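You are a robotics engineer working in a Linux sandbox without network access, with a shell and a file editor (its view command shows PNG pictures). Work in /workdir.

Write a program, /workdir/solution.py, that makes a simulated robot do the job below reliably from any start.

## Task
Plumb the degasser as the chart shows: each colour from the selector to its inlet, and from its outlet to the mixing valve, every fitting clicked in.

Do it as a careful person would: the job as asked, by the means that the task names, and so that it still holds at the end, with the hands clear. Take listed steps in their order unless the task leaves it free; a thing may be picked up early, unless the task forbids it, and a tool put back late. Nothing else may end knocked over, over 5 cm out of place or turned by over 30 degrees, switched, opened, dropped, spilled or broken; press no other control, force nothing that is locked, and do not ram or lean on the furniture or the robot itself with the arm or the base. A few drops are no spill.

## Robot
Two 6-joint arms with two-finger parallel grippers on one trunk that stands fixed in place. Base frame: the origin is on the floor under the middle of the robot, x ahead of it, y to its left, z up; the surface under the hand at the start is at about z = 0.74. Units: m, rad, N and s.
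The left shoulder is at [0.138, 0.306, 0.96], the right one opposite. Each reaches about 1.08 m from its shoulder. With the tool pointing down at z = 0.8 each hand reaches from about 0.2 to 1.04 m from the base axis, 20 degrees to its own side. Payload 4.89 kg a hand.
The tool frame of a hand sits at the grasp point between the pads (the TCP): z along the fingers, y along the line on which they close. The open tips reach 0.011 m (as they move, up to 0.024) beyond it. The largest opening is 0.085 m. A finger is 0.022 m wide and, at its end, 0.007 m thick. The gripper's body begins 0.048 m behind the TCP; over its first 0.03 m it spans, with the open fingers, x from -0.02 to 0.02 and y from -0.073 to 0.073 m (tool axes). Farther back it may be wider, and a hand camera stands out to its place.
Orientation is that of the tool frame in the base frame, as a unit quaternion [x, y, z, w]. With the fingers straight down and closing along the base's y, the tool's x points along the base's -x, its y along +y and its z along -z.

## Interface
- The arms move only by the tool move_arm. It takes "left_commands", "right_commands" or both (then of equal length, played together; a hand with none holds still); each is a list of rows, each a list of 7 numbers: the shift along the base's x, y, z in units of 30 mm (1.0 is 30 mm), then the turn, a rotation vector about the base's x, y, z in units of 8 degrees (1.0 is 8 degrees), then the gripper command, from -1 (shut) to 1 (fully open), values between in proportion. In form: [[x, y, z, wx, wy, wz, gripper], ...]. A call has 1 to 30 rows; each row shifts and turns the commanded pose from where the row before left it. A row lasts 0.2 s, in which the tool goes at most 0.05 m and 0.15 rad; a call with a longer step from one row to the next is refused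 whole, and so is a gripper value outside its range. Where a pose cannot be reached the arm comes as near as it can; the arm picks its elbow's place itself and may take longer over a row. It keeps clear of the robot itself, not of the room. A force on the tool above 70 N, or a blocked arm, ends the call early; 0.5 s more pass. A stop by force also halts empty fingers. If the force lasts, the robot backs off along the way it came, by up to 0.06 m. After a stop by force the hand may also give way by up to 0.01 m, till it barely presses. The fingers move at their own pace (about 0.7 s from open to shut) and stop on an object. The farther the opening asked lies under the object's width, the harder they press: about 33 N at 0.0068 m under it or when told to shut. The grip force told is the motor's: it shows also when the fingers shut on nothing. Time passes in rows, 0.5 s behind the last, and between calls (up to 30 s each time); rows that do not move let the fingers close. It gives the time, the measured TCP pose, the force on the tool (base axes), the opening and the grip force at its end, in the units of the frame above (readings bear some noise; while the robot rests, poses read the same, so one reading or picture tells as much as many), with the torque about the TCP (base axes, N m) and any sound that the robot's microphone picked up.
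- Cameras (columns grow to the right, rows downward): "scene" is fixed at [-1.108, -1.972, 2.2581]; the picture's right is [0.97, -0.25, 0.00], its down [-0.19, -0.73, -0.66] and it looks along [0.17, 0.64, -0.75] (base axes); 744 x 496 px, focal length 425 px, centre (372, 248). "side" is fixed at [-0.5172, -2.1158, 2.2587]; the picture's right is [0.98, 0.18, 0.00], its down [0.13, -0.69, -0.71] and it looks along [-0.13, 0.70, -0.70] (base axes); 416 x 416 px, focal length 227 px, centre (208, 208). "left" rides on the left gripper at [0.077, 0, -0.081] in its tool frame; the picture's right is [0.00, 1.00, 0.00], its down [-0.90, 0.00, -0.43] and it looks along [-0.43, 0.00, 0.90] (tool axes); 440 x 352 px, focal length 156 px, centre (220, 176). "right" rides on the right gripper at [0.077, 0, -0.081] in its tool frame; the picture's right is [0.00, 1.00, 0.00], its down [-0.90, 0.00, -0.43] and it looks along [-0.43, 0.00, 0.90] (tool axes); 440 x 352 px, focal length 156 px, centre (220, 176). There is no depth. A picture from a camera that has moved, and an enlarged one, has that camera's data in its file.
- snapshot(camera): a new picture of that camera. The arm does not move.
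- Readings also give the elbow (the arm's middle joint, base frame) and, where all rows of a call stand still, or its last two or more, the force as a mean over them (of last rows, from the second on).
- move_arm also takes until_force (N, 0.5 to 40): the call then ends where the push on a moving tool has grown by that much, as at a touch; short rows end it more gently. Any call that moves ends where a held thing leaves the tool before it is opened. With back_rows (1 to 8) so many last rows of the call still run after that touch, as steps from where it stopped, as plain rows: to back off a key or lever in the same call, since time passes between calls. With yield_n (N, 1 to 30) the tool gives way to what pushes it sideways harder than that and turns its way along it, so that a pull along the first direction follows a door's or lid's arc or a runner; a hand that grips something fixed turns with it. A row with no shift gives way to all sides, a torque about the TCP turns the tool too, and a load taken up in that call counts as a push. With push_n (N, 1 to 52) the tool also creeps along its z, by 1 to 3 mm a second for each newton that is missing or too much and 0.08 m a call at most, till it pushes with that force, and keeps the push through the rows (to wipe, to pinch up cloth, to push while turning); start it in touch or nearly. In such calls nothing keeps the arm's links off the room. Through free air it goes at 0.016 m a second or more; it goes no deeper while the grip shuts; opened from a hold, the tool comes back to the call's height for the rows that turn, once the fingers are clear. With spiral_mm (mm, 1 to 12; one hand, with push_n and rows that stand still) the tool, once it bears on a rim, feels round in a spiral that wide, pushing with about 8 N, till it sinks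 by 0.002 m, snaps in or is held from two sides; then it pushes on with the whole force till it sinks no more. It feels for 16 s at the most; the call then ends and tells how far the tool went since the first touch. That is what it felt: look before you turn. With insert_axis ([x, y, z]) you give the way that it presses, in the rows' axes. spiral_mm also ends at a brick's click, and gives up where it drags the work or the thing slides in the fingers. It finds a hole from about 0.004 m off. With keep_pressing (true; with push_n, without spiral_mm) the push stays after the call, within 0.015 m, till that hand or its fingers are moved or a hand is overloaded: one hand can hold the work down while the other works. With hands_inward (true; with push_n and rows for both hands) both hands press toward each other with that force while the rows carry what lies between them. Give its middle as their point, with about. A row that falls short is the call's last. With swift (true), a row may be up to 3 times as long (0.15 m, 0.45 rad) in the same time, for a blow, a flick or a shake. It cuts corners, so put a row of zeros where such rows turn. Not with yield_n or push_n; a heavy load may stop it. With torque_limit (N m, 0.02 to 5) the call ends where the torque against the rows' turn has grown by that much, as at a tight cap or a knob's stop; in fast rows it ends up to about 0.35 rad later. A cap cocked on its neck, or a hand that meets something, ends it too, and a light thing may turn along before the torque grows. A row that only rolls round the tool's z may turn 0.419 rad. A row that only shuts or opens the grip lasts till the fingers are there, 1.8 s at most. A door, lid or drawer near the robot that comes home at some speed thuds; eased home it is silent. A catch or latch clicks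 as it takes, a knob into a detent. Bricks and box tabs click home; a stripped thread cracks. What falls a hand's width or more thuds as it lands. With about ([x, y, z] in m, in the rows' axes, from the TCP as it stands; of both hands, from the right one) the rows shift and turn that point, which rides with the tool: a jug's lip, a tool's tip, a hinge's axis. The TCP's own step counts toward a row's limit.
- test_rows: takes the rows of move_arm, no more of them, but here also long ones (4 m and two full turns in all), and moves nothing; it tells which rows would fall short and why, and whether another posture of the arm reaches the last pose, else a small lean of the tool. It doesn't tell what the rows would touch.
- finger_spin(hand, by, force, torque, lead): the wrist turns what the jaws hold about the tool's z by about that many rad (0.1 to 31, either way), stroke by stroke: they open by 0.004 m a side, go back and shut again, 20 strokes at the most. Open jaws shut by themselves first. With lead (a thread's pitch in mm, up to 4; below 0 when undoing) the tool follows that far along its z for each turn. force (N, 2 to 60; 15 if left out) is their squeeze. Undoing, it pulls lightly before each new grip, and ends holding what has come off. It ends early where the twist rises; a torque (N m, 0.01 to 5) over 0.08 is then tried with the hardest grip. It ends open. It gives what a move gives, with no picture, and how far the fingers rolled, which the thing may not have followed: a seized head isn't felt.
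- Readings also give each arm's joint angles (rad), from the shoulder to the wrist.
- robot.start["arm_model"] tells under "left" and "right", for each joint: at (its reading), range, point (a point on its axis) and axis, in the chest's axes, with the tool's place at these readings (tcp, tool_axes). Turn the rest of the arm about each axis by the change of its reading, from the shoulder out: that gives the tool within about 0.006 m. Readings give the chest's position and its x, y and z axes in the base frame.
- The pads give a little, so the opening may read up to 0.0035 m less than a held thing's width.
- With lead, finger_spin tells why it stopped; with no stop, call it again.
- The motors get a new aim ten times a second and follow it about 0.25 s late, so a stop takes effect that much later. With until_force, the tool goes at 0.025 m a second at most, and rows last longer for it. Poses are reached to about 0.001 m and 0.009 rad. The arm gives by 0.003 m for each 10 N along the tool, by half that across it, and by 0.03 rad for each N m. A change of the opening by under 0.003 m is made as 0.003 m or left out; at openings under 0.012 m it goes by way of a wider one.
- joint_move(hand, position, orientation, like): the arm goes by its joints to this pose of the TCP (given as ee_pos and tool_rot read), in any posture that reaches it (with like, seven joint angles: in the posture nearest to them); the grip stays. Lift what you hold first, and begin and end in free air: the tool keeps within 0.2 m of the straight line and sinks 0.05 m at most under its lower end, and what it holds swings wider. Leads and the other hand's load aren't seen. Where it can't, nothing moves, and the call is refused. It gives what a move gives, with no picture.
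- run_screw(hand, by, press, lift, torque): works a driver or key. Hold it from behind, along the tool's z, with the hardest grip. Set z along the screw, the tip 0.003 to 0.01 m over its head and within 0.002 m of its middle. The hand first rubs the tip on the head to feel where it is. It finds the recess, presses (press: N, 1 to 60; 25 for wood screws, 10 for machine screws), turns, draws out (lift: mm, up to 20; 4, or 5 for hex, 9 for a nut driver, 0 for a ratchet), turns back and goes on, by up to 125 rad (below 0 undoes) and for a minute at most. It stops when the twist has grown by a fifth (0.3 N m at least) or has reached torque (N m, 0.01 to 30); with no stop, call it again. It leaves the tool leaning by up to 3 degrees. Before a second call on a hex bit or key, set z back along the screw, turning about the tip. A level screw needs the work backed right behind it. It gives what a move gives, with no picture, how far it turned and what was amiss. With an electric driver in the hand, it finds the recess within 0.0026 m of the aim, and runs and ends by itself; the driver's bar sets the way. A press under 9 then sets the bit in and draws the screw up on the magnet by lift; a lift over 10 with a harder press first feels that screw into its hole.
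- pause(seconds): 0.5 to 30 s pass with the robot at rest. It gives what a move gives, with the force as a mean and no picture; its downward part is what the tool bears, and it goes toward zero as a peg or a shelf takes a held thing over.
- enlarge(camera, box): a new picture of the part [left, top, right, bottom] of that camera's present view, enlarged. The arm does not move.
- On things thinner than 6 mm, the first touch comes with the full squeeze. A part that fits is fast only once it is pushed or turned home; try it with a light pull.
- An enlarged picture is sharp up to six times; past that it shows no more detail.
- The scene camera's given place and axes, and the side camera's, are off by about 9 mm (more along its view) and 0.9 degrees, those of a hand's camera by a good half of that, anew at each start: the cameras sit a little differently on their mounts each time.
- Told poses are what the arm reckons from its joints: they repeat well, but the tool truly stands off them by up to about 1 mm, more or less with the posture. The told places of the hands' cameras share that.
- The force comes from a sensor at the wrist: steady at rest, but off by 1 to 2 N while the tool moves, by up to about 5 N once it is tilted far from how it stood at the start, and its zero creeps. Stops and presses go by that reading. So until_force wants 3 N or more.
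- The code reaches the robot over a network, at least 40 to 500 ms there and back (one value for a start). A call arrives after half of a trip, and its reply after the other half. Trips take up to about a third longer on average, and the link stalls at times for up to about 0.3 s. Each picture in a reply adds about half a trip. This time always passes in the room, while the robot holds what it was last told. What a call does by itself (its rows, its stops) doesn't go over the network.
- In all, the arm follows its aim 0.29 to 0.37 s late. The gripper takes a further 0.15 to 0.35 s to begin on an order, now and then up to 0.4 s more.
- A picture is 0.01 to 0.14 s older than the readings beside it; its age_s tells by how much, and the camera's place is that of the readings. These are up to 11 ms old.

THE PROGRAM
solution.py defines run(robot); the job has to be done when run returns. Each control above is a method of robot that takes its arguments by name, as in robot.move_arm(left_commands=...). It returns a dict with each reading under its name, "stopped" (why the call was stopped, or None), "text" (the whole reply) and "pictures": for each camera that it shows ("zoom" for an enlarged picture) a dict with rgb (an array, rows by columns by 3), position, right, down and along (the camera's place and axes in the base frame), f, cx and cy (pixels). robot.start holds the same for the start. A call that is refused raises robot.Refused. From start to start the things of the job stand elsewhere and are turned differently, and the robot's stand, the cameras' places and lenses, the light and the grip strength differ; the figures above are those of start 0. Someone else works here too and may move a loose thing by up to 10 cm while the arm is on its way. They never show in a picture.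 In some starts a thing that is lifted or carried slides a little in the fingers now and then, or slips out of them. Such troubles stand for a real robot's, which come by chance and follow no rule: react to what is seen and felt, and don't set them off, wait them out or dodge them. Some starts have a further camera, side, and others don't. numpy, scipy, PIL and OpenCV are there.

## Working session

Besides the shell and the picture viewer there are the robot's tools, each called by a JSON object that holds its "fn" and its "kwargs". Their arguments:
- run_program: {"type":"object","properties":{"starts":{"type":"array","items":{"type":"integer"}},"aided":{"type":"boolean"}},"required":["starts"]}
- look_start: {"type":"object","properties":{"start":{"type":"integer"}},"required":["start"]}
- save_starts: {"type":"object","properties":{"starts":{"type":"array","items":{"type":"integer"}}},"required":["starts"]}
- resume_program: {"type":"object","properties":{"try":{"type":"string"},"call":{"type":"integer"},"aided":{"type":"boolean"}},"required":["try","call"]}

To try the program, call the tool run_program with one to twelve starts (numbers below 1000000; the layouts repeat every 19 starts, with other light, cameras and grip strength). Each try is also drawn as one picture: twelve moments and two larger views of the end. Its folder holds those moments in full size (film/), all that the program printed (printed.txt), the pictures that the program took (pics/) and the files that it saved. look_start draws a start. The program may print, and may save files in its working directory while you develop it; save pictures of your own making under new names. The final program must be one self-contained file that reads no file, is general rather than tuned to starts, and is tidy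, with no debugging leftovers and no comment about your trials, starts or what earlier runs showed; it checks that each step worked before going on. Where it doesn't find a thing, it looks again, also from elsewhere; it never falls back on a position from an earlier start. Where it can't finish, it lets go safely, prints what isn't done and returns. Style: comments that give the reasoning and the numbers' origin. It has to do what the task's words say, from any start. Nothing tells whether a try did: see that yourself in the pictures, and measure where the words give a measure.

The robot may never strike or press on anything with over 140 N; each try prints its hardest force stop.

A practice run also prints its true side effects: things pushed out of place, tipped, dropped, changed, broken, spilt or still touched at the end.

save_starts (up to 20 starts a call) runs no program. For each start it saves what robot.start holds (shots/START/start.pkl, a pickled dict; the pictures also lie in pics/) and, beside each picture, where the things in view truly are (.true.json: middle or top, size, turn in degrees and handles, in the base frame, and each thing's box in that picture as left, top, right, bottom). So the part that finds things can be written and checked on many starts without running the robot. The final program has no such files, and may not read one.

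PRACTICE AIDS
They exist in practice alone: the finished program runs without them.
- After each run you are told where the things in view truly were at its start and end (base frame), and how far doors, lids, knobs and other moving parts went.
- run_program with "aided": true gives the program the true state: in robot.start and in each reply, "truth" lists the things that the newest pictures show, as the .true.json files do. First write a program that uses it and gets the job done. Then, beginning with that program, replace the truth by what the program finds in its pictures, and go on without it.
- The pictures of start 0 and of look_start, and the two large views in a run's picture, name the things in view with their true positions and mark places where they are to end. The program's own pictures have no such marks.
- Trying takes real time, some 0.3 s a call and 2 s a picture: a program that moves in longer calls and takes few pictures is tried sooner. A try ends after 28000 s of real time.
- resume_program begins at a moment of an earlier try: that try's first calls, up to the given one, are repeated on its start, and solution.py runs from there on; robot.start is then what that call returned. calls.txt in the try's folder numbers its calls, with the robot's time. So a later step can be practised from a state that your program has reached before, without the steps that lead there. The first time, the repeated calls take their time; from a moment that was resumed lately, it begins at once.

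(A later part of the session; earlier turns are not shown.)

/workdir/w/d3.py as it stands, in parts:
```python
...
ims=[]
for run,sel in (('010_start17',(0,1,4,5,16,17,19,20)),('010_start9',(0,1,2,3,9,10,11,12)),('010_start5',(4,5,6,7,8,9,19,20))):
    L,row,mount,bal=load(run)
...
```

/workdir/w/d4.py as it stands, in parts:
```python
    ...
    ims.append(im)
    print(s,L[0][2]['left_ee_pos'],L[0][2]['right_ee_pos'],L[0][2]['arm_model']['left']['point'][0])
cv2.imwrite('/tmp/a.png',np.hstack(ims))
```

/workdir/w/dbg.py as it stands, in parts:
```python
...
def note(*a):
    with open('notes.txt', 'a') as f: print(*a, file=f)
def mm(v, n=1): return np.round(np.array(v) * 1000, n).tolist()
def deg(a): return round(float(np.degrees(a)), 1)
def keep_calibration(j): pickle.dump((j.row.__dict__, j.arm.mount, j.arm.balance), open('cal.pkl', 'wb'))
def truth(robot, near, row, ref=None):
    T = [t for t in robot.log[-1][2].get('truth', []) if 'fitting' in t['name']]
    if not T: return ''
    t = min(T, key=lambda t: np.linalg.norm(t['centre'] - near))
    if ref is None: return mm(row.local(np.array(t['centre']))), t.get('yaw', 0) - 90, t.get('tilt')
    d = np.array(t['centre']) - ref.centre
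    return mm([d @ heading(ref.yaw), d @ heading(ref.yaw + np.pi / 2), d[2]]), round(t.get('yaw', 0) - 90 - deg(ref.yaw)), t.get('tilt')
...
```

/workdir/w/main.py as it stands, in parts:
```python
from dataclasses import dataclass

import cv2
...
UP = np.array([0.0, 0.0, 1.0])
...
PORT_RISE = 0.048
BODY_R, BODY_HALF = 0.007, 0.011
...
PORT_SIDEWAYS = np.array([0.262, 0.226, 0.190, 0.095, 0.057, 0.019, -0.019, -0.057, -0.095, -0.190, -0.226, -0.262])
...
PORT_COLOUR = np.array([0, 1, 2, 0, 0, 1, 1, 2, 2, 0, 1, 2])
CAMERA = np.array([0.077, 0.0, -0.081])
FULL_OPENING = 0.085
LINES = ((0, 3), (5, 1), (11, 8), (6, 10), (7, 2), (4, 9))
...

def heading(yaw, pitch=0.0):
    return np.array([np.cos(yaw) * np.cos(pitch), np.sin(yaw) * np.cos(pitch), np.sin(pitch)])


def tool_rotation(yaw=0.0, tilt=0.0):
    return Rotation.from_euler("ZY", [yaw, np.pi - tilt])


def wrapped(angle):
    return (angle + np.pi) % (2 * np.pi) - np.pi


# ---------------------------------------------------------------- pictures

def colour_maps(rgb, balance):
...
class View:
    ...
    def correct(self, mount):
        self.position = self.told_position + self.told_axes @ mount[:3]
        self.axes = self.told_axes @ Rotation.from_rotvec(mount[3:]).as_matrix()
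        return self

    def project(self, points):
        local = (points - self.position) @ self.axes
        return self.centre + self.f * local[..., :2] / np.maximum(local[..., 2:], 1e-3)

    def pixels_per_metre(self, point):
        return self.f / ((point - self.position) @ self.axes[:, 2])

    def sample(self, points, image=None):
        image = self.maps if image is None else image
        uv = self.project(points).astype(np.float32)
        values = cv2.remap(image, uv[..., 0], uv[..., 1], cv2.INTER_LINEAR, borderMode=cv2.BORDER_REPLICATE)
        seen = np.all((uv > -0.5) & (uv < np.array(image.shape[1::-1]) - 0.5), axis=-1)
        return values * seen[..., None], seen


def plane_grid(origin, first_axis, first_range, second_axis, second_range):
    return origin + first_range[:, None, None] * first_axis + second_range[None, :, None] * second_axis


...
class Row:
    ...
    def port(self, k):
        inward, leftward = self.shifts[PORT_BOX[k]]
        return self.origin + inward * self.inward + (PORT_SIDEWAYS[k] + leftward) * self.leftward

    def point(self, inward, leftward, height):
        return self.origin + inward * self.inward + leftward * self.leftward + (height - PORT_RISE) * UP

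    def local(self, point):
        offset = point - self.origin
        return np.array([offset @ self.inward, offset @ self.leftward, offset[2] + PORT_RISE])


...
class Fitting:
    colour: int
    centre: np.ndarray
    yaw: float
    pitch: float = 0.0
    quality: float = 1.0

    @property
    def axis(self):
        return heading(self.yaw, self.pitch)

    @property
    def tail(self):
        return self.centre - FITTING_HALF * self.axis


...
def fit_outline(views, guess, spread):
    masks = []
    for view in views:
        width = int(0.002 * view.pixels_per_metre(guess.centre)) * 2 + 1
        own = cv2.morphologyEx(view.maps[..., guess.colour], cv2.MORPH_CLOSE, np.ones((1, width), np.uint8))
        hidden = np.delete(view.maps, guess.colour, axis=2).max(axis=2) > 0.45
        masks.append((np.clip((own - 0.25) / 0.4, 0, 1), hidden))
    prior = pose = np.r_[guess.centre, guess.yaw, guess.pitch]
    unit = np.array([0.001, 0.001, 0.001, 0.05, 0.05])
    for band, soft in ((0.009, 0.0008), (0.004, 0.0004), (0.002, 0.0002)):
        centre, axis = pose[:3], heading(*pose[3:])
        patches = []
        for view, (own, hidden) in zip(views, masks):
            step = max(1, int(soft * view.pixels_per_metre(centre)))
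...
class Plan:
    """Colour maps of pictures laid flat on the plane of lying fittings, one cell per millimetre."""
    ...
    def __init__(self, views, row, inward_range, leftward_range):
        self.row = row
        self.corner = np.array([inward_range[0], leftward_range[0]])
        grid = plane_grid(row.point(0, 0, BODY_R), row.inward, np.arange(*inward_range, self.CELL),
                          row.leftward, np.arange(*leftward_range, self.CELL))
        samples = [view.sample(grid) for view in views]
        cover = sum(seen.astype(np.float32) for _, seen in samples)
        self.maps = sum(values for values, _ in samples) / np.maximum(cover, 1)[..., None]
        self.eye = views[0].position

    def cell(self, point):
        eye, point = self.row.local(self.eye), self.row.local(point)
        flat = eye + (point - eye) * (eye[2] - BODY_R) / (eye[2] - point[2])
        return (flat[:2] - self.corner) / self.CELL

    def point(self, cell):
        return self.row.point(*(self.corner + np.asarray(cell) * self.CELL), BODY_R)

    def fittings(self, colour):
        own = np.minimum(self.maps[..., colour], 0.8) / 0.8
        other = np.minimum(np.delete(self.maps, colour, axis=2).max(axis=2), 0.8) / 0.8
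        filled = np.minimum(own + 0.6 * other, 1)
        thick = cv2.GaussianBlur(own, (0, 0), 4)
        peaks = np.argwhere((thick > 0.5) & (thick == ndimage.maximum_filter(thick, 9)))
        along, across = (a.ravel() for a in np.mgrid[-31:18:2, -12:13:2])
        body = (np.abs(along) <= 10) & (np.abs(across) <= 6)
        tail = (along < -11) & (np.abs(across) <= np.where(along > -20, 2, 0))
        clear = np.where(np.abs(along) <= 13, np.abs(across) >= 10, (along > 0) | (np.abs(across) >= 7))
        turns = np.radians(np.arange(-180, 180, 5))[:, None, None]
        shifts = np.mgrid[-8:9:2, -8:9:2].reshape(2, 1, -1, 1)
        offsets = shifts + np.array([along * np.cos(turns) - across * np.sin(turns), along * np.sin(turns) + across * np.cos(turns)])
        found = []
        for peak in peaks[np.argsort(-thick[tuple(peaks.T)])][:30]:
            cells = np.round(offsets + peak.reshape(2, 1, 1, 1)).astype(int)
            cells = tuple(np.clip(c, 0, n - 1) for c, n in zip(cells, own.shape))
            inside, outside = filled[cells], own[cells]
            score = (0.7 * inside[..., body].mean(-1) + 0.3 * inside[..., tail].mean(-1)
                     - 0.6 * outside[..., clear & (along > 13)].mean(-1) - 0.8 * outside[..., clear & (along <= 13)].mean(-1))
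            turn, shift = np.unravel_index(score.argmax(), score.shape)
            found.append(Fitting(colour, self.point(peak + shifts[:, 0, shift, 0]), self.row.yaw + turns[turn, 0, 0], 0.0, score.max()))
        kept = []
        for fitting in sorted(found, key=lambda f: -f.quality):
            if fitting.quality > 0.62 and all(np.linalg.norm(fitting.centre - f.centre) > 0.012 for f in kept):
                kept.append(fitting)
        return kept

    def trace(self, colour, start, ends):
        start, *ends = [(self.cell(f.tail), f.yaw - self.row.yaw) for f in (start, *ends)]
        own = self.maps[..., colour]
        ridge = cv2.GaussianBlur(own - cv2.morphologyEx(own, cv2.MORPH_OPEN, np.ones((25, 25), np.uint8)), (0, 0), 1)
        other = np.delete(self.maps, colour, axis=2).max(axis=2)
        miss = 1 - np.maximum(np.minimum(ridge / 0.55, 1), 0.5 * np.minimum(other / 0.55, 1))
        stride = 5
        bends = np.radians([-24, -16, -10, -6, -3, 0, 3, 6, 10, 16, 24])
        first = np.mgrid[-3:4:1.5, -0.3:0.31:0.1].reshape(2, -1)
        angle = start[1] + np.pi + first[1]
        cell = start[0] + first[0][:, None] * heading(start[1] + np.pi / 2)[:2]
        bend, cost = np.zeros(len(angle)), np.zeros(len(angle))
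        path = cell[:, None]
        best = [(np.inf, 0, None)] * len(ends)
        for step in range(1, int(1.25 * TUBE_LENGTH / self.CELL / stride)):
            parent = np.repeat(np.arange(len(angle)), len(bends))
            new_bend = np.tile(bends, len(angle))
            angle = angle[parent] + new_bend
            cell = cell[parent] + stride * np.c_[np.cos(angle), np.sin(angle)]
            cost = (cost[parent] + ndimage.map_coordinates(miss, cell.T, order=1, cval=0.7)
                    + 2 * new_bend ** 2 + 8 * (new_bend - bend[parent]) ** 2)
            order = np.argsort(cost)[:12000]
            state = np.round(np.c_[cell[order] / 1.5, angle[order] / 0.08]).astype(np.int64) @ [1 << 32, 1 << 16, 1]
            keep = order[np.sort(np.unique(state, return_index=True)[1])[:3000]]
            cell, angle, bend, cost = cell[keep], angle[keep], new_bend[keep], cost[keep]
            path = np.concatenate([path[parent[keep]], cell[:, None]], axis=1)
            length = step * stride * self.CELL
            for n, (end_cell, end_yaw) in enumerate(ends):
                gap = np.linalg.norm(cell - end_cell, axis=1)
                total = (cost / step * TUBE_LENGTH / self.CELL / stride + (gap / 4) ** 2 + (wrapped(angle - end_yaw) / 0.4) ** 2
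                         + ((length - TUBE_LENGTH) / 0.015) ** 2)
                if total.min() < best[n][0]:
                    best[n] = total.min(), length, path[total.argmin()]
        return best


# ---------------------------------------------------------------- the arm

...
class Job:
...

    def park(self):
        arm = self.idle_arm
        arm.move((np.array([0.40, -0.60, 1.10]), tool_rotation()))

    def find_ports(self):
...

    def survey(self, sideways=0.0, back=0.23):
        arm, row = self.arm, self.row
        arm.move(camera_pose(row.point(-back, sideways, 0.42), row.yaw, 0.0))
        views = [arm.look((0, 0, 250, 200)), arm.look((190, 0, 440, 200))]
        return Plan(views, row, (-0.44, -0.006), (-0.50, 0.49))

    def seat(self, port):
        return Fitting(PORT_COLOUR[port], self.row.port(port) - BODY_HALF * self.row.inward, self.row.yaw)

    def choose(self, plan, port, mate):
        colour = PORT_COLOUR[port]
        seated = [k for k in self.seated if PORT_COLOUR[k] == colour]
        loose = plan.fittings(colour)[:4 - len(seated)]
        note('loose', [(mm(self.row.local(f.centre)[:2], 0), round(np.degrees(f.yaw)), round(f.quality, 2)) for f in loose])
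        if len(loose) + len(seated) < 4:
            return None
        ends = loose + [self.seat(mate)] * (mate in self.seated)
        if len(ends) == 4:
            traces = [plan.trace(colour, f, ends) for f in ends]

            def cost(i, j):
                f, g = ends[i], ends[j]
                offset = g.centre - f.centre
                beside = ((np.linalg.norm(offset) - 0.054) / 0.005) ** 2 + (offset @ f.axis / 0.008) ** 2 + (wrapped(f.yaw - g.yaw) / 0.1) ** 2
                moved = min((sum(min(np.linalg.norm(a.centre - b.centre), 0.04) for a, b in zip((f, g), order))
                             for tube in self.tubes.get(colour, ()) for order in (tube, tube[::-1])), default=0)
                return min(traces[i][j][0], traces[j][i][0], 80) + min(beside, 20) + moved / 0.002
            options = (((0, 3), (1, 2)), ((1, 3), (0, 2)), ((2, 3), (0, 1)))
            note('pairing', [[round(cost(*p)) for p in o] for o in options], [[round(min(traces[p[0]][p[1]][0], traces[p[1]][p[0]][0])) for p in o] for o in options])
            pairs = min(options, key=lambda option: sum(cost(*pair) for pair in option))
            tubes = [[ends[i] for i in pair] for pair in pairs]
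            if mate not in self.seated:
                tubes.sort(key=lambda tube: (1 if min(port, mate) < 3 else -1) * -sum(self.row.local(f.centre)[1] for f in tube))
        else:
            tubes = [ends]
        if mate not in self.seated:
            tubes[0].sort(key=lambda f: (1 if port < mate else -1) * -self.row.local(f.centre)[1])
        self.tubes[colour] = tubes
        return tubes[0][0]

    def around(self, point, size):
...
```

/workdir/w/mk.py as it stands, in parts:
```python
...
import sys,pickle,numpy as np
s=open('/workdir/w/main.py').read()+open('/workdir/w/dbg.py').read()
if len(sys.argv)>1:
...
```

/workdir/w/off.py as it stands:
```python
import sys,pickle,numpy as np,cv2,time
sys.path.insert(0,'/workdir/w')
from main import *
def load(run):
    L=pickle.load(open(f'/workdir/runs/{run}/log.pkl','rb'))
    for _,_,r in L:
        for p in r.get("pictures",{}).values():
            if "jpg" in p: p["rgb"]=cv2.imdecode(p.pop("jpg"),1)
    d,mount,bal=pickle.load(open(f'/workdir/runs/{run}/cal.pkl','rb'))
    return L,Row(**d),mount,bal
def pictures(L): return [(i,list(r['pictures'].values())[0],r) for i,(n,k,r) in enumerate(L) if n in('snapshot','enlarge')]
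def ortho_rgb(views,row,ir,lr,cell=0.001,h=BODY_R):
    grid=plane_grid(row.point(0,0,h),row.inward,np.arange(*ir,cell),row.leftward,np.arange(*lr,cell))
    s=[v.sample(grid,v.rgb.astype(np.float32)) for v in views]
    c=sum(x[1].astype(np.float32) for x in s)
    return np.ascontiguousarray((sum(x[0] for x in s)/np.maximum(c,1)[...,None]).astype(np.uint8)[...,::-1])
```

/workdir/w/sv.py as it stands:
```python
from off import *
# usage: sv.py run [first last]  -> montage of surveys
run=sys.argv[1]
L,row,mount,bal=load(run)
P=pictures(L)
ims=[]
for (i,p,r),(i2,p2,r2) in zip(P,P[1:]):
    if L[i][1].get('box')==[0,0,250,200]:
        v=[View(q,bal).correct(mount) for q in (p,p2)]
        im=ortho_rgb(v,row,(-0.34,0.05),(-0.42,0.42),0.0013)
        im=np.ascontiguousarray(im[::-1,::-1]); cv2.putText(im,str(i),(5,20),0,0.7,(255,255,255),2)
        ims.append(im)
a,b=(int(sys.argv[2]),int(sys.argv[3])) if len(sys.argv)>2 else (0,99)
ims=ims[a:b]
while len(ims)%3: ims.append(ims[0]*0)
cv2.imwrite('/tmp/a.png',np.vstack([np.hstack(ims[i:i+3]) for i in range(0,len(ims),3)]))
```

View /tmp/a.png

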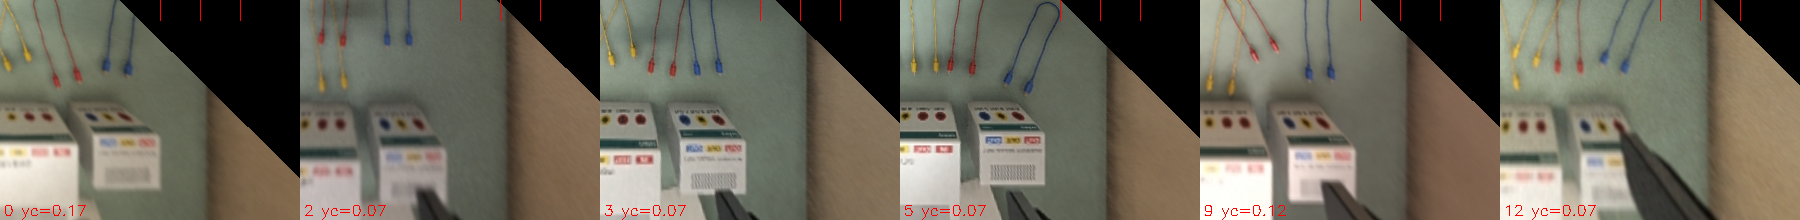

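```bash
cd /workdir && cp w/main.py w/main_v1.py && python3 - <<'E'
s=open('w/main.py').read()
head=s[:s.index('# ---------------------------------------------------------------- the arm')]
head=head.replace('from dataclasses import dataclass\n','from collections import Counter\nfrom dataclasses import dataclass, replace\nfrom itertools import product\n')
a=head.index('LINES = '); b=head.index('\n\ndef heading')
head=head[:a]+'''LINES = ((0, 3), (1, 5), (2, 7), (4, 9), (6, 10), (8, 11))
USUAL_ORDER = (5, 6, 0, 1, 3, 11, 10, 8, 7, 2, 4, 9)
BOX_HEIGHT = 0.10
WALL = 0.515
TILT = np.radians(15)
FINGERTIP = np.array([0.011, 0.007, 0.024])
GRIP_OPENING = 0.021
'''+head[b:]
head=head.replace('''def tool_rotation(yaw=0.0, tilt=0.0):
    return Rotation.from_euler("ZY", [yaw, np.pi - tilt])
''','''def tool_rotation(yaw=0.0, tilt=0.0, roll=0.0):
    return Rotation.from_euler("ZXY", [yaw, roll, np.pi - tilt])
''')
head=head.replace('''# ---------------------------------------------------------------- pictures
''','''def turned(offsets, yaw):
    return offsets[..., :2] @ np.array([heading(yaw)[:2], heading(yaw + np.pi / 2)[:2]]).T


def segment_distance(points, start, end):
    share = np.clip((points - start) @ (end - start) / ((end - start) @ (end - start) + 1e-12), 0, 1)
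    return np.linalg.norm(points - start - share[..., None] * (end - start), axis=-1)


# ---------------------------------------------------------------- pictures
''')
head=head.replace('''        return np.array([offset @ self.inward, offset @ self.leftward, offset[2] + PORT_RISE])
''','''        return np.stack([offset @ self.inward, offset @ self.leftward, offset[..., 2] + PORT_RISE], axis=-1)

    def seat(self, k):
        return Fitting(PORT_COLOUR[k], self.port(k) - BODY_HALF * self.inward, self.yaw, port=k)
''')
head=head.replace("    quality: float = 1.0\n","    quality: float = 1.0\n    port: int = None\n")
head=head.replace('''        width = int(0.002 * view.pixels_per_metre(guess.centre)) * 2 + 1
        own = cv2.morphologyEx(view.maps[..., guess.colour], cv2.MORPH_CLOSE, np.ones((1, width), np.uint8))
''','''        reach = int(0.002 * view.pixels_per_metre(guess.centre)) + 1
        along = view.project(guess.centre) - view.project(guess.tail)
        across = np.round(reach * along[::-1] * [1, -1] / np.linalg.norm(along)).astype(int)
        bar = cv2.line(np.zeros((2 * reach + 1,) * 2, np.uint8), (reach - across).tolist(), (reach + across).tolist(), 1)
        own = cv2.morphologyEx(view.maps[..., guess.colour], cv2.MORPH_CLOSE, bar)
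''')
head=head.replace('''        self.eye = views[0].position
''','''        self.views, self.eye = views, views[0].position
''')
head=head.replace('''            found.append(Fitting(colour, self.point(peak + shifts[:, 0, shift, 0]), self.row.yaw + turns[turn, 0, 0], 0.0, score.max()))
''','''            centre = self.point(peak + shifts[:, 0, shift, 0])
            quality = score.max() - 0.2 * (self.row.local(centre)[0] < -0.31)
            found.append(Fitting(colour, centre, self.row.yaw + turns[turn, 0, 0], quality=quality))
''')
head=head.replace("fitting.quality > 0.62 and","fitting.quality > 0.45 and")
head=head.replace('''    def trace(self, colour, start, ends):
''','''    def clutter(self, fitting):
        cells = np.argwhere(self.maps.max(axis=2) > 0.45)
        colours = self.maps[tuple(cells.T)].argmax(axis=1)
        offsets = (cells - self.cell(fitting.centre)) * self.CELL
        along, across = turned(offsets, fitting.yaw - self.row.yaw).T
        half_width = np.where(along > -0.016, 0.010, 0.007 + 0.25 * np.maximum(-0.025 - along, 0))
        own = (colours == fitting.colour) & (np.abs(across) < half_width) & (-0.11 < along) & (along < 0.016)
        nose = (colours < 2) & (np.abs(across) < 0.006) & (np.abs(along - 0.017) < 0.009)
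        return offsets[~own & ~nose]

    def crowded(self, fitting):
        along, across = turned(self.clutter(fitting), fitting.yaw - self.row.yaw).T
        return np.count_nonzero((-0.028 < along) & (along < 0.011) & (np.abs(across) < 0.019)) > 10

    def filled(self, k):
        grid = plane_grid(self.row.port(k), self.row.inward, np.arange(-0.026, -0.001, 0.002), self.row.leftward, np.arange(-0.005, 0.0051, 0.001))
        for view in self.views:
            maps, seen = view.sample(grid)
            if seen.all():
                note_fill(k, np.mean(np.sort(maps[..., PORT_COLOUR[k]], axis=1)[:, -5] > 0.45))
                return np.mean(np.sort(maps[..., PORT_COLOUR[k]], axis=1)[:, -5] > 0.45) > 0.8
        return None

    def trace(self, colour, start, ends):
''')
head=head.replace("best = [(np.inf, 0, None)] * len(ends)","best = np.full(len(ends), np.inf)")
head=head.replace("        path = cell[:, None]\n","").replace("            path = np.concatenate([path[parent[keep]], cell[:, None]], axis=1)\n","")
head=head.replace('''                if total.min() < best[n][0]:
                    best[n] = total.min(), length, path[total.argmin()]
''','''                best[n] = min(best[n], total.min())
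''')
tail='''# ---------------------------------------------------------------- planning

@dataclass
class Step:
    fitting: Fitting
    port: int
    partner: Fitting


def pair_up(plan, ends, before):
    def moved(pair):
        return min((sum(min(np.linalg.norm(f.centre - g.centre), 0.04) for f, g in zip(pair, order))
                    for tube in before for order in (tube, tube[::-1])), default=0.08)

    def out_of_line(f, g):
        offset = g.centre - f.centre
        return min(((np.linalg.norm(offset) - 0.054) / 0.005) ** 2 + (offset @ f.axis / 0.008) ** 2 + (wrapped(f.yaw - g.yaw) / 0.1) ** 2, 20)
    options = [option for option in (((0, 1), (2, 3)), ((0, 2), (1, 3)), ((0, 3), (1, 2)))
               if all(ends[i].port is None or ends[j].port is None for i, j in option)]
    tubes = [[[ends[i], ends[j]] for i, j in option] for option in options]
    shifts = np.array([sum(map(moved, pairs)) for pairs in tubes])
    if shifts.min() < 0.05 and np.sort(shifts)[1] > shifts.min() + 0.03:
        return tubes[shifts.argmin()]
    traced = np.array([plan.trace(end.colour, end, ends) for end in ends])
    costs = [sum(min(traced[i, j], traced[j, i], 80) + out_of_line(ends[i], ends[j]) for i, j in option) for option in options]
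    note('pairing', ends[0].colour, np.round(costs), mm(shifts, 0))
    return tubes[np.argmin(costs + shifts / 0.002)]


def shadow(row, port, other_end, points):
    side = PORT_SIDEWAYS[port]
    knee, foot = np.array([-0.05, side]), np.array([-0.20, side + np.clip(0.4 * (other_end - side), -0.12, 0.12)])
    beside_fitting = (points[..., 0] > -0.075) & (np.abs(points[..., 1] - side) < 0.042)
    return beside_fitting | (segment_distance(points, knee, foot) < 0.023)


def covered_by(row, step, points):
    mate = sum(next(line for line in LINES if step.port in line)) - step.port
    if step.partner.port is None:
        return shadow(row, step.port, row.local(step.partner.centre)[1], points)
    return shadow(row, step.port, PORT_SIDEWAYS[mate], points) | shadow(row, mate, PORT_SIDEWAYS[step.port], points)


def in_the_way(row, step, steps):
    found = []
    for other in steps:
        place = row.local(other.fitting.centre)[:2]
        dragged = other.fitting is step.partner and abs(place[1] - PORT_SIDEWAYS[step.port]) > 0.28
        if other is not step and (place[0] > -0.095 if dragged else covered_by(row, step, place)):
            found.append(other)
    return found


def free_spot(plan, step, near, before=()):
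    row, fitting = plan.row, step.fitting
    start, partner = row.local(near)[:2], row.local(step.partner.centre)[:2]
    yaw = np.clip(wrapped(fitting.yaw - row.yaw), -0.45, 0.45)
    clutter = plan.clutter(fitting) + row.local(fitting.centre)[:2]
    clutter = clutter[np.abs(clutter - start).max(axis=1) < 0.25]
    leftward = np.sign(PORT_SIDEWAYS[step.port] - PORT_SIDEWAYS[sum(next(line for line in LINES if step.port in line)) - step.port])

    def cost(spot):
        along, across = turned(clutter - spot, yaw).T
        beneath = np.count_nonzero((-0.036 < along) & (along < 0.026) & (np.abs(across) < 0.025))
        beneath += 2 * np.count_nonzero((-0.03 < along) & (along < 0.02) & (np.abs(across) < 0.02))
        swept = np.count_nonzero((segment_distance(clutter, start, spot) < 0.01) & (np.linalg.norm(clutter - start, axis=1) > 0.02))
        return (np.linalg.norm(spot - start) / 0.05 + beneath / 120 + swept / 120
                + 5 * sum(covered_by(row, other, spot) for other in before)
                + 5 * (np.linalg.norm(spot - partner) > 0.33) + 2 * (leftward * (spot[1] - partner[1]) < 0.02))
    spots = np.array(list(product(np.arange(-0.25, -0.104, 0.0145), np.clip(start[1] + np.arange(-0.12, 0.121, 0.006), -0.38, 0.345))))
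    return row.point(*min(spots, key=cost), BODY_R), row.yaw + yaw


def gripper_hull(opening):
    half = opening / 2
    levels = ((0.011, half + 0.007, 0.024), (0.0135, half + 0.028, -0.022), (0.0195, half + 0.015, -0.02), (0.02, 0.06, -0.04),
              (0.02, 0.07, -0.055), (0.02, 0.07, -0.07), (0.038, 0.06, -0.085), (0.038, 0.04, -0.11))
    points = [(sx * x, sy * y, z) for x, y, z in levels for sx in (-1, 1) for sy in (-1, 1)]
    return np.array(points + [CAMERA + (sx * 0.022, sy * 0.045, 0.015) for sx in (-1, 1) for sy in (-1, 1)])


def room_around(row, position, rotation, opening):
    inward, _, height = row.local(position + rotation.apply(gripper_hull(opening))).T
    wrist = row.local(position + rotation.apply([0, 0, -0.26]))[1] + 0.145
    return min(np.maximum(-inward, height - BOX_HEIGHT).min(), WALL - 0.01 - wrist)


@dataclass
class Grasp:
    held: Fitting
    position: np.ndarray
    rotation: Rotation
    opening: float
    tool_yaw: float

    def pose(self, centre, yaw):
        turn = Rotation.from_rotvec((yaw - self.held.yaw) * UP)
        return centre + turn.apply(self.position - self.held.centre), turn * self.rotation

    def withdrawn(self, height):
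        along = self.rotation.apply([0, 0, 1])
        return self.position + height * along / along[2], self.rotation


def make_grasp(row, fitting, tilt, corner_along, corner_height, askew=0.0, roll=0.0):
    yaw = fitting.yaw + askew
    tool_yaw = row.yaw + wrapped(yaw - row.yaw + np.pi * (abs(wrapped(fitting.yaw - row.yaw)) > np.radians(100)))
    rotation = tool_rotation(tool_yaw, tilt, roll)
    opening = GRIP_OPENING + 0.04 * abs(np.sin(askew))
    corner = rotation.apply(FINGERTIP * [1, 0, 1]) + abs(np.sin(roll)) * (opening / 2 + FINGERTIP[1]) * -UP
    axis_point = row.point(*row.local(fitting.centre)[:2], corner_height) + corner_along * heading(tool_yaw)
    position = axis_point - corner - np.tan(roll) * (BODY_R - corner_height - abs(np.sin(roll)) * (opening / 2 + FINGERTIP[1])) * heading(tool_yaw + np.pi / 2)
    return Grasp(replace(fitting, yaw=yaw), position, rotation, opening, tool_yaw)


def firm_grasp(row, fitting):
    return make_grasp(row, fitting, TILT, -0.0137, 0.0008)


def light_grasp(row, fitting, tilt):
    choices = sorted(product((0, -20, 20, -40, 40), (8, 20, 30), (0, -10, 10, -20, 20)),
                     key=lambda c: abs(c[0]) / 15 + abs(c[1] - tilt) / 15 + abs(c[2]) / 8)
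    grasps = [make_grasp(row, fitting, np.radians(lean), -0.011 + lean / 6000, 0.0008 if roll else 0.0037, np.radians(askew), np.radians(roll))
              for askew, lean, roll in choices]
    return max(grasps, key=lambda g: min(room_around(row, g.position, g.rotation, g.opening), 0.005))


def way_in(plan, grasp):
    row = plan.row
    clutter = plan.clutter(grasp.held)
    clutter = np.vstack([clutter, 0.85 * clutter])
    tips = (grasp.position + grasp.rotation.apply([0, 0, FINGERTIP[2]]) - grasp.held.centre) @ np.array([row.inward, row.leftward]).T

    def cost(offset):
        along, across = turned(clutter - tips - offset, grasp.tool_yaw - row.yaw).T
        shift = offset[0] * row.inward + offset[1] * row.leftward
        blocked = room_around(row, grasp.position + shift, grasp.rotation, 0) < 0.004
        return np.count_nonzero((-0.024 < along) & (along < 0.013) & (np.abs(across) < 0.011)) / 20 + np.linalg.norm(offset) / 0.015 + 20 * blocked
    inward, leftward = min(np.mgrid[-0.036:0.0201:0.004, -0.036:0.0361:0.004].reshape(2, -1).T, key=cost)
    return inward * row.inward + leftward * row.leftward


# ---------------------------------------------------------------- the arm

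class Setback(Exception):
    pass


class Unfinished(Exception):
    pass


class Arm:
    def __init__(self, robot, side):
        self.robot, self.side = robot, side
        self.reading = robot.start
        self.position, self.rotation = self.measured()
        self.opening = FULL_OPENING
        self.lag = np.zeros(3)
        self.heard = ""
        self.balance, self.mount = None, np.zeros(6)

    def read(self, name):
        return np.array(self.reading[f"{self.side}_{name}"], float)

    def measured(self):
        return self.read("ee_pos"), Rotation.from_quat(self.read("tool_rot"))

    def rows(self, poses, stride):
        rows, position, rotation = [], self.position, self.rotation
        for next_position, next_rotation in poses:
            shift, turn = next_position - position, (next_rotation * rotation.inv()).as_rotvec()
            count = int(np.ceil(max(np.linalg.norm(shift) / stride, np.linalg.norm(turn) / 0.14, 1)))
            rows += [[*(shift / count / 0.03), *(np.degrees(turn) / count / 8), 2 * self.opening / FULL_OPENING - 1]] * count
            position, rotation = next_position, next_rotation
        return [[float(v) for v in row] for row in rows]

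    def try_move(self, *poses, stride=0.04, rest=0, **options):
        rows = self.rows(poses + poses[-1:] * rest, stride)
        self.position, self.rotation = poses[-1]
        for first in range(0, len(rows), 30):
            self.reading = self.robot.move_arm(**{f"{self.side}_commands": rows[first:first + 30]}, **options)
            self.heard += str(self.reading.get("heard") or "")
            if self.reading["stopped"]:
                self.position, self.rotation = self.measured()
                return False
        return True

    def move(self, *poses, **options):
        if not self.try_move(*poses, **options):
            raise Setback(self.reading["stopped"])

    def shift(self, by, **options):
        return self.try_move((self.position + by, self.rotation), **options)

    def settle(self, position):
        for _ in range(3):
            error = position - self.measured()[0]
            if np.linalg.norm(error) < 0.0005:
                break
            self.shift(0.8 * np.clip(error, -0.003, 0.003), rest=1)
        note('  settled', mm(position - self.measured()[0]))

    def grip(self, opening):
        self.opening = opening
        self.shift(np.zeros(3), rest=2)

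    def picture(self, box=None):
        if box is None:
            return self.robot.snapshot(camera=self.side)["pictures"][self.side]
        return self.robot.enlarge(camera=self.side, box=[int(round(v)) for v in box])["pictures"]["zoom"]

    def look(self, box=None):
        return View(self.picture(box), self.balance).correct(self.mount)

    def look_at(self, point, size):
        view = View(self.robot.start["pictures"][self.side], (1, 1, 1))
        first = Rotation.from_quat(self.robot.start[f"{self.side}_tool_rot"])
        position, rotation = self.measured()
        view.told_position, view.told_axes = position + rotation.apply(CAMERA), (rotation * first.inv()).as_matrix() @ view.told_axes
        frame = np.array(view.rgb.shape[1::-1])
        half = frame / 2 * np.clip(view.correct(self.mount).pixels_per_metre(point) * size / frame[0], 1 / 6, 1)
        corner = np.clip(view.project(point) - half, 0, frame - 2 * half)
        return self.look((*corner, *(corner + 2 * half)))


def camera_pose(position, yaw, tilt):
    rotation = tool_rotation(yaw, tilt)
    return position - rotation.apply(CAMERA), rotation


# ---------------------------------------------------------------- the job

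class Job:
    def __init__(self, robot):
        self.arm, self.idle_arm = Arm(robot, "left"), Arm(robot, "right")
        self.row = None
        self.seated = set()
        self.tubes = {}
        self.tries = Counter()
        self.grasp = None

'''
j=s[s.index('    def park(self):'):s.index('    def survey(self')]
tail+=j+'''    def survey(self, sideways=0.0, back=0.23):
        arm, row = self.arm, self.row
        arm.move(camera_pose(row.point(-back, sideways, 0.42), row.yaw, 0.0))
        views = [arm.look((0, 8, 250, 208)), arm.look((190, 8, 440, 208))]
        plan = Plan(views, row, (-0.40, -0.003), (-0.50, 0.50))
        self.seated = {k for k in range(12) if (k in self.seated if plan.filled(k) is None else plan.filled(k))}
        return plan

    def open_steps(self, plan):
        row, steps = self.row, []

        def leftward(fitting):
            return row.local(fitting.centre)[1]
        for colour in range(3):
            lines = [line for line in LINES if PORT_COLOUR[line[0]] == colour and not self.seated.issuperset(line)]
            ends = [row.seat(k) for line in lines for k in line if k in self.seated]
            ends += plan.fittings(colour)[:2 * len(lines) - len(ends)] if lines else []
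            if not lines or len(ends) < 2 * len(lines):
                continue
            tubes = pair_up(plan, ends, self.tubes.get(colour, ())) if len(lines) == 2 else [ends]
            tubes.sort(key=lambda tube: -sum(map(leftward, tube)))
            if any(end.port not in (None, *line) for tube, line in zip(tubes, lines) for end in tube):
                tubes.reverse()
            for tube, line in zip(tubes, lines):
                tube.sort(key=lambda end: -leftward(end))
                if any(end.port not in (None, k) for end, k in zip(tube, line)):
                    tube.reverse()
                steps += [Step(tube[n], line[n], tube[1 - n]) for n in (0, 1) if tube[n].port is None]
            self.tubes[colour] = tubes
        return steps

    def difficulty(self, plan, step, steps):
        row = self.row
        start, goal, partner = row.local(step.fitting.centre)[1], PORT_SIDEWAYS[step.port], row.local(step.partner.centre)[1]
        crosses = step.partner.port is None and (start - partner) * (goal - partner) < 0
        return (0.05 * USUAL_ORDER.index(step.port) + 3 * (step.port in USUAL_ORDER[8:]) + 4 * crosses
                + len(in_the_way(row, step, steps)) + 0.8 * plan.crowded(step.fitting) + 0.3 * self.tries[step.port])

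    def remember(self, step, fitting):
        for tube in self.tubes[fitting.colour]:
            tube[:] = [fitting if end is step.fitting else end for end in tube]

    def find_again(self, view, fitting):
        inward, leftward, _ = self.row.local(fitting.centre)
        plan = Plan([view], self.row, (inward - 0.075, min(inward + 0.075, -0.003)), (leftward - 0.075, leftward + 0.075))
        near = [f for f in plan.fittings(fitting.colour) if np.linalg.norm(f.centre - fitting.centre) < 0.012]
        if not near:
            raise Setback("the fitting has been moved")
        return plan, near[0]

    def pick(self, fitting, for_port):
        arm, row = self.arm, self.row
        inward, leftward, _ = row.local(fitting.centre)
        arm.opening = GRIP_OPENING
        arm.move(camera_pose(row.point(inward, min(leftward, 0.34), 0.24), row.yaw, 0.0), rest=1)
        above = arm.look_at(fitting.centre, 0.16)
        plan, fitting = self.find_again(above, fitting)
        fitting = fit_outline([above], fitting, np.array([0.005, 0.005, 0.0005, 0.2, 0.02]))
        crowded = plan.crowded(fitting)
        beside_seated = inward > -0.07 and any(abs(PORT_SIDEWAYS[k] - leftward) < 0.04 for k in self.seated)
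        grasp = firm_grasp(row, fitting)
        firm = (for_port and not crowded and not beside_seated and abs(wrapped(grasp.tool_yaw - fitting.yaw)) < 1
                and room_around(row, grasp.position, grasp.rotation, grasp.opening) > 0.004)
        note('above', mm(row.local(fitting.centre)), deg(fitting.yaw), round(fitting.quality, 2), 'crowded' * bool(crowded), 'beside' * bool(beside_seated), 'firm' if firm else 'light')

        def grasp_for(fitting):
            return firm_grasp(row, fitting) if firm else light_grasp(row, fitting, 30 if beside_seated else 8)
        grasp = grasp_for(fitting)
        arm.move(grasp.withdrawn(0.125), grasp.withdrawn(0.06), rest=1)
        slanted = arm.look_at(fitting.centre, 0.11)
        self.find_again(slanted, fitting)
        fitting = fit_outline([above, slanted], fitting, np.array([0.005, 0.005, 0.002, 0.2, 0.1]))
        note('lying', mm(row.local(fitting.centre)), deg(fitting.yaw), deg(fitting.pitch), round(fitting.quality, 2), truth(arm.robot, fitting.centre, row))
        fitting = replace(fitting, centre=row.point(*row.local(fitting.centre)[:2], BODY_R), pitch=0.0)
        grasp = grasp_for(fitting)
        low, rotation = grasp.withdrawn(0.012)
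        aside = way_in(plan, grasp) if crowded else np.zeros(3)
        if np.linalg.norm(aside) > 0.003:
            note('way in', mm(aside))
            arm.opening = 0.0
            arm.move((grasp.withdrawn(0.06)[0] + aside, rotation), stride=0.01, rest=2)
            arm.move((low + aside, rotation), (low, rotation), stride=0.005, until_force=5)
            arm.grip(grasp.opening)
        else:
            arm.opening = grasp.opening
            arm.move((low, rotation), stride=0.005, until_force=5, rest=1)
        arm.settle(low)
        if not arm.shift(grasp.position - low, stride=0.003, until_force=4, rest=1):
            note('touch', mm(arm.position - grasp.position), arm.read('ft_force'))
            arm.shift(0.0005 * UP)
        arm.grip(0)
        position, rotation = arm.measured()
        note('grip', mm(arm.read('grip_width')), arm.read('grip_force'), arm.read('mean force'), mm(position - grasp.position))
        if arm.read("grip_width") < 0.009:
            raise Setback("the fingers shut on nothing")
        sideways = rotation.apply([0, 1, 0])
        centre = fitting.centre + sideways * ((position - fitting.centre) @ sideways)
        self.grasp = replace(grasp, held=replace(grasp.held, centre=centre), position=position)
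        return firm and (position - grasp.position)[2] < 0.002 and abs(arm.read("grip_width") - 0.0138) < 0.0008

    def in_hand(self):
        arm, grasp = self.arm, self.grasp
        position, rotation = arm.measured()
        turn = rotation * grasp.rotation.inv()
        centre, axis = position + turn.apply(grasp.held.centre - grasp.position), turn.apply(grasp.held.axis)
        grid = plane_grid(centre, axis, np.arange(-0.032, 0.012, 0.00025), np.cross(UP, axis), np.arange(-0.0065, 0.0066, 0.0005))
        maps, _ = arm.look_at(centre, 0.06).sample(grid)
        colour = grasp.held.colour
        note('hand', round(float(np.mean(maps[48:, :, colour] > 0.4)), 2), round(float(np.mean(np.delete(maps, colour, axis=2)[48:].max(axis=2) > 0.5)), 2),
             truth(arm.robot, centre, self.row, Fitting(0, centre, np.arctan2(axis[1], axis[0]))))
        if np.mean(maps[48:, :, colour] > 0.4) < 0.4 or np.mean(np.delete(maps, colour, axis=2)[48:].max(axis=2) > 0.5) > 0.08:
            raise Setback("the fingers hold something else")
        return np.clip((maps[:112, :, colour] - 0.2) / 0.35, 0, 1)

    def set_down(self, centre, yaw, height):
        arm, grasp, row = self.arm, self.grasp, self.row
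        turn = wrapped(yaw - grasp.held.yaw)
        turn = np.clip(grasp.tool_yaw - row.yaw + turn, -1.9, 1.9) - (grasp.tool_yaw - row.yaw)
        position, rotation = grasp.pose(centre, grasp.held.yaw + turn)
        note('set down', mm(row.local(centre), 0), deg(grasp.held.yaw + turn))
        lifted = arm.position + max(position[2] + height - arm.position[2], 0) * UP
        over = position + (lifted[2] - position[2]) * UP
        arm.try_move((lifted, arm.rotation), (over, rotation), stride=0.005, until_force=5)
        arm.shift((position[2] + 0.001 - arm.position[2]) * UP, stride=0.005, until_force=4, rest=1)
        self.let_go()
        return replace(grasp.held, centre=centre, yaw=grasp.held.yaw + turn)

    def let_go(self):
        arm = self.arm
        self.grasp = None
        arm.grip(max(arm.opening, GRIP_OPENING, arm.read("grip_width") + 0.005 * (arm.opening == 0)))
        rise = self.row.bench_z + 0.16 - arm.position[2]
        if rise > 0:
            along = arm.rotation.apply([0, 0, 1])
            arm.shift(0.4 * rise * along / along[2], stride=0.01)
            arm.shift(0.6 * rise * along / along[2])

    def insert(self, port):
        arm, row, grasp = self.arm, self.row, self.grasp
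        seat = row.seat(port).centre

        def pose(short, rise=0.0):
            return grasp.pose(seat - short * row.inward + rise * UP, row.yaw)

        def short_by():
            return (pose(0)[0] - arm.measured()[0]) @ row.inward
        as_taken = self.in_hand()
        inward, leftward, _ = row.local(grasp.held.centre)
        lifted = grasp.pose(row.point(min(inward, -0.06), leftward, 0.072), grasp.held.yaw)
        arm.move(lifted, pose(0.06, 0.024), pose(0.032, 0.024), pose(0.028), stride=0.005, until_force=5, rest=1)
        now = self.in_hand()
        slid = (np.argmin([np.mean((now[n:n + 80] - as_taken[16:96]) ** 2) for n in range(33)]) - 16) * 0.00025
        note('slid', mm(slid))
        if abs(slid) > 0.0016:
            raise Setback("the fitting has slid in the fingers")
        arm.move(pose(0.014), stride=0.005, rest=1)
        arm.settle(pose(0.014)[0])
        arm.shift(np.zeros(3), rest=2)
        ready, unloaded = arm.position, arm.read("mean force")

        def load():
            return arm.read("mean force") - unloaded

        def sideways_relief():
            force = load() - (load() @ row.inward) * row.inward
            return np.clip(force / 6000, -0.001, 0.001)
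        for left, up in ((0, 0), (0, 2), (0, -2), (2, 0), (-2, 0), (0, 4)):
            start = ready + 0.001 * (left * row.leftward + up * UP)
            arm.move((start, arm.rotation), stride=0.004)
            arm.shift(0.0095 * row.inward, stride=0.0015, until_force=7, rest=2)
            note('probe', left, up, mm(short_by()), arm.read('ft_force'), bool(arm.reading['stopped']))
            if short_by() < 0.0074:
                break
            arm.move((start, arm.rotation), stride=0.004)
        else:
            raise Setback("the nose did not find the port")
        arm.heard = ""
        arm.move((arm.position + 0.002 * row.inward, arm.rotation), stride=0.001, rest=2)
        for _ in range(8):
            note('push', mm(short_by()), load().round(1), arm.heard, mm(arm.read('grip_width')))
            if "snap" in arm.heard or -load() @ row.inward > 28 or short_by() < -0.003:
                break
            arm.move((arm.position + 0.002 * row.inward + sideways_relief(), arm.rotation), stride=0.001, rest=2)
        clicked = "snap" in arm.heard
        for _ in range(3):
            if np.linalg.norm(load()) < 2:
                break
            arm.move((arm.position + (load() @ row.inward) / 3600 * row.inward + sideways_relief(), arm.rotation), stride=0.002, rest=2)
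            note('eased', mm(short_by()), load().round(1))
        if not clicked:
            raise Setback("the fitting did not click")
        self.let_go()

    def recover(self, plan, step):
        arm, row = self.arm, self.row
        if self.grasp is not None and arm.read("grip_width") > 0.009:
            position, rotation = arm.measured()
            centre = position + (rotation * self.grasp.rotation.inv()).apply(self.grasp.held.centre - self.grasp.position)
            inward, _, height = row.local(centre)
            if height > 0.03 and inward > -0.03:
                arm.shift(-(0.03 + inward) * row.inward, stride=0.002, until_force=12)
                arm.shift((0.072 - height) * UP - 0.02 * row.inward, stride=0.01)
            self.remember(step, self.set_down(*free_spot(plan, step, centre), 0.008))
        else:
            self.let_go()

    def work_on(self, plan, step, blocked=None):
        note('==', 'port' if blocked is None else 'aside', step.port, 'call', len(self.arm.robot.log), 'seated', sorted(self.seated), '' if blocked is None else blocked.port)
        try:
            if self.pick(step.fitting, for_port=blocked is None):
                self.insert(step.port)
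                self.seated.add(step.port)
                self.remember(step, self.row.seat(step.port))
            else:
                spot = free_spot(plan, step, self.grasp.held.centre, [] if blocked is None else [blocked])
                self.remember(step, self.set_down(*spot, 0.008))
        except Setback as setback:
            note('SETBACK', str(setback)[:90])
            self.recover(plan, step)

    def plumb(self):
        viewpoints = ((0.0, 0.23), (0.15, 0.18), (-0.15, 0.18), (0.0, 0.12), (0.0, 0.30))
        in_vain = 0
        while sum(self.tries.values()) < 60 and in_vain < len(viewpoints):
            plan = self.survey(*viewpoints[in_vain])
            if len(self.seated) == 12:
                return
            steps = self.open_steps(plan)
            if not steps:
                note('NO STEPS', sorted(self.seated))
                in_vain += 1
                continue
            in_vain = 0
            step = min(steps, key=lambda s: self.difficulty(plan, s, steps))
            self.tries[step.port] += 1
            obstacles = in_the_way(self.row, step, steps)
            if obstacles and self.tries[step.port] <= 4:
                self.work_on(plan, obstacles[0], step)
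            else:
                self.work_on(plan, step)
        raise Unfinished(f"open ports {sorted(set(range(12)) - self.seated)}")

    def run(self):
        self.park()
        self.find_ports()
        keep_calibration(self)
        self.plumb()
'''
open('w/main.py','w').write(head+tail)
d=open('w/dbg.py').read()
d=d.replace("def mm(","def note_fill(k, v):\n    if 0.55 < v < 0.95: note('fill', k, round(float(v), 2))\ndef mm(")
open('w/dbg.py','w').write(d)
E
sed -i 's/==\[0,0,250,200\]/ in ([0,0,250,200],[0,8,250,208])/' w/sv.py
cat > w/d5.py <<'E'
from off import *
import main
vals=[]
main.note=print; main.mm=lambda v,n=1: np.round(np.array(v)*1000,n).tolist(); main.note_fill=lambda k,v: vals.append(round(float(v),1))
class R: start={'left_ee_pos':[0,0,0],'left_tool_rot':[0,1,0,0],'right_ee_pos':[0,0,0],'right_tool_rot':[0,1,0,0]}
for run in ('010_start17','010_start9'):
  L,row,mount,bal=load(run)
  P=pictures(L); j=Job(R); j.row=row
  for (i,p,r),(i2,p2,r2) in zip(P,P[1:]):
    if L[i][1].get('box')==[0,0,250,200]:
        plan=Plan([View(q,bal).correct(mount) for q in (p,p2)],row,(-0.4,-0.003),(-0.5,0.5))
        j.seated={k for k in range(12) if plan.filled(k)}
        steps=j.open_steps(plan)
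        d=sorted((round(float(j.difficulty(plan,s,steps)),2),s.port,[o.port for o in in_the_way(row,s,steps)],int(plan.crowded(s.fitting))) for s in steps)
        print(i,sorted(j.seated),d[:4])
print(Counter(vals))
f=Fitting(0,row.point(-0.04,0.28,BODY_R),np.radians(63))
for g in (firm_grasp(row,f),light_grasp(row,f,8),light_grasp(row,replace(f,yaw=0.),8),light_grasp(row,replace(f,yaw=0.),30),light_grasp(row,replace(f,yaw=1.57),8),firm_grasp(row,replace(f,yaw=0.))):
    print(main.mm(g.rotation.inv().apply(g.held.centre-g.position)),g.rotation.as_euler('ZXY',degrees=True).round(),main.mm(room_around(row,g.position,g.rotation,g.opening)),main.mm(row.local(g.position+g.rotation.apply(gripper_hull(g.opening)))[:,2].min()))
t=time.time();print(free_spot(plan,steps[0],steps[0].fitting.centre),time.time()-t)
E
cd w && python3 d5.py
```

```text
pairing 0 [ 66. 200. 200.] [160.0, 160.0, 160.0]
pairing 1 [ 54. 190. 189.] [160.0, 160.0, 160.0]
pairing 2 [ 55. 200. 200.] [160.0, 160.0, 160.0]
17 [] [(0.0, 5, [], 0), (0.05, 6, [], 0), (0.15, 1, [], 0), (0.2, 3, [], 0)]
pairing 0 [ 76. 200. 200.] [53.0, 81.0, 81.0]
40 [0] [(0.0, 5, [], 0), (0.05, 6, [], 0), (0.15, 1, [], 0), (0.35, 8, [], 0)]
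62 [0, 3] [(0.0, 5, [], 0), (0.05, 6, [], 0), (0.15, 1, [], 0), (0.35, 8, [], 0)]
84 [0, 3, 5] [(0.05, 6, [], 0), (0.15, 1, [], 0), (0.35, 8, [], 0), (1.3, 10, [4], 0)]
106 [0, 1, 3, 5] [(0.05, 6, [], 0), (0.35, 8, [], 0), (1.3, 10, [4], 0), (2.25, 11, [4, 9], 0)]
128 [0, 1, 3, 5, 11] [(0.05, 6, [], 0), (1.3, 10, [4], 0), (2.35, 8, [4, 9], 0), (4.5, 4, [9], 0)]
150 [0, 1, 3, 5, 8, 11] [(0.05, 6, [], 0), (1.3, 10, [4], 0), (4.5, 4, [9], 0), (6.2, 7, [6, 2], 1)]
172 [0, 1, 3, 5, 6, 8, 11] [(1.3, 10, [4], 0), (4.5, 4, [9], 0), (5.2, 7, [2], 1), (7.45, 2, [], 0)]
195 [0, 1, 3, 5, 6, 8, 10, 11] [(5.2, 7, [2], 1), (5.3, 4, [9], 1), (7.45, 2, [], 0), (8.35, 9, [], 1)]
pairing 0 [ 86. 200. 200.] [84.0, 84.0, 84.0]
217 [1, 3, 5, 6, 8, 10, 11] [(1.9, 0, [2], 1), (4.25, 2, [], 1), (5.3, 4, [9], 1), (6.2, 7, [0, 2], 1)]
239 [1, 3, 5, 6, 8, 10, 11] [(1.9, 0, [2], 1), (4.25, 2, [], 1), (5.2, 7, [2], 1), (5.3, 4, [9], 1)]
262 [1, 3, 5, 6, 7, 8, 10, 11] [(1.1, 0, [2], 0), (4.45, 2, [0], 0), (5.3, 4, [9], 1), (8.35, 9, [], 1)]
284 [1, 2, 3, 5, 6, 7, 8, 10, 11] [(0.1, 0, [], 0), (5.3, 4, [9], 1), (8.35, 9, [], 1)]
pairing 0 [189. 108.] [118.0, 91.0]
306 [1, 2, 3, 4, 5, 6, 7, 8, 11] [(0.9, 0, [], 1), (2.1, 10, [0], 1), (4.35, 9, [], 1)]
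329 [1, 2, 3, 4, 5, 6, 7, 8, 9, 11] [(0.9, 0, [], 1), (1.3, 10, [0], 0)]
pairing 0 [ 37. 200. 200.] [160.0, 160.0, 160.0]
pairing 1 [ 43. 171. 200.] [160.0, 160.0, 160.0]
pairing 2 [ 25. 200. 200.] [160.0, 160.0, 160.0]
17 [] [(0.0, 5, [], 0), (0.35, 8, [], 0), (1.05, 6, [5], 0), (1.1, 0, [7], 0)]
39 [] [(0.0, 5, [], 0), (0.15, 1, [], 0), (0.35, 8, [], 0), (1.05, 6, [5], 0)]
61 [] [(0.0, 5, [], 0), (0.15, 1, [], 0), (0.35, 8, [], 0), (1.05, 6, [5], 0)]
77 [] [(0.0, 5, [], 0), (0.35, 8, [], 0), (1.05, 6, [5], 0), (1.15, 1, [7], 0)]
99 [0] [(0.0, 5, [], 0), (0.35, 8, [], 0), (1.05, 6, [5], 0), (1.15, 1, [7], 0)]
121 [0, 3] [(0.0, 5, [], 0), (0.35, 8, [], 0), (1.05, 6, [5], 0), (1.15, 1, [7], 0)]
143 [0, 3, 5] [(0.05, 6, [], 0), (0.35, 8, [], 0), (1.15, 1, [7], 0), (1.25, 11, [4], 0)]
156 [0, 3, 5] [(0.05, 6, [], 0), (0.35, 8, [], 0), (1.15, 1, [7], 0), (1.25, 11, [4], 0)]
pairing 0 [200. 200.  66.] [80.0, 80.0, 80.0]
180 [0, 1, 5] [(0.05, 6, [], 0), (0.35, 8, [], 0), (1.2, 3, [7], 0), (1.25, 11, [4], 0)]
202 [0, 1, 5, 11] [(0.05, 6, [], 0), (0.3, 10, [], 0), (1.2, 3, [7], 0), (1.35, 8, [4], 0)]
224 [0, 1, 5, 8, 11] [(0.05, 6, [], 0), (0.3, 10, [], 0), (1.2, 3, [7], 0), (6.2, 7, [6, 2], 1)]
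246 [0, 1, 5, 6, 8, 11] [(0.3, 10, [], 0), (1.2, 3, [7], 0), (5.2, 7, [2], 1), (6.3, 4, [3, 9], 1)]
268 [0, 1, 5, 6, 8, 10, 11] [(1.2, 3, [7], 0), (5.2, 7, [2], 1), (6.3, 4, [3, 9], 1), (7.45, 2, [], 0)]
294 [1, 5, 6, 8, 10, 11] [(3.45, 2, [], 0), (5.2, 7, [2], 1)]
pairing 0 [ 65. 200. 200.] [80.0, 80.0, 80.0]
310 [1, 5, 6, 8, 10, 11] [(0.9, 0, [], 1), (1.0, 3, [], 1), (5.2, 7, [2], 1), (5.3, 4, [9], 1)]
332 [1, 5, 6, 8, 10, 11] [(0.9, 0, [], 1), (1.0, 3, [], 1), (5.2, 7, [2], 1), (5.3, 4, [9], 1)]
Counter({1.0: 138, 0.2: 115, 0.1: 71, 0.0: 48})
[-3.8, 0.0, 21.6] [ 63.   0. 165.] -14.9 0.8
[4.2, -0.0, 24.1] [ 43.   0. 150.] 6.1 3.7
[1.0, -0.0, 22.1] [ -0.   0. 172.] 18.5 3.7
[4.2, -0.0, 24.1] [  0.   0. 150.] 26.9 3.7
[4.4, 1.5, 28.2] [ 70. -20. 160.] 9.2 0.8
[-3.8, -0.0, 21.6] [  0.   0. 165.] 32.4 0.8
(array([0.56625704, 0.29109539, 0.74732651]), np.float64(0.45321228459801427)) 0.15489816665649414
```

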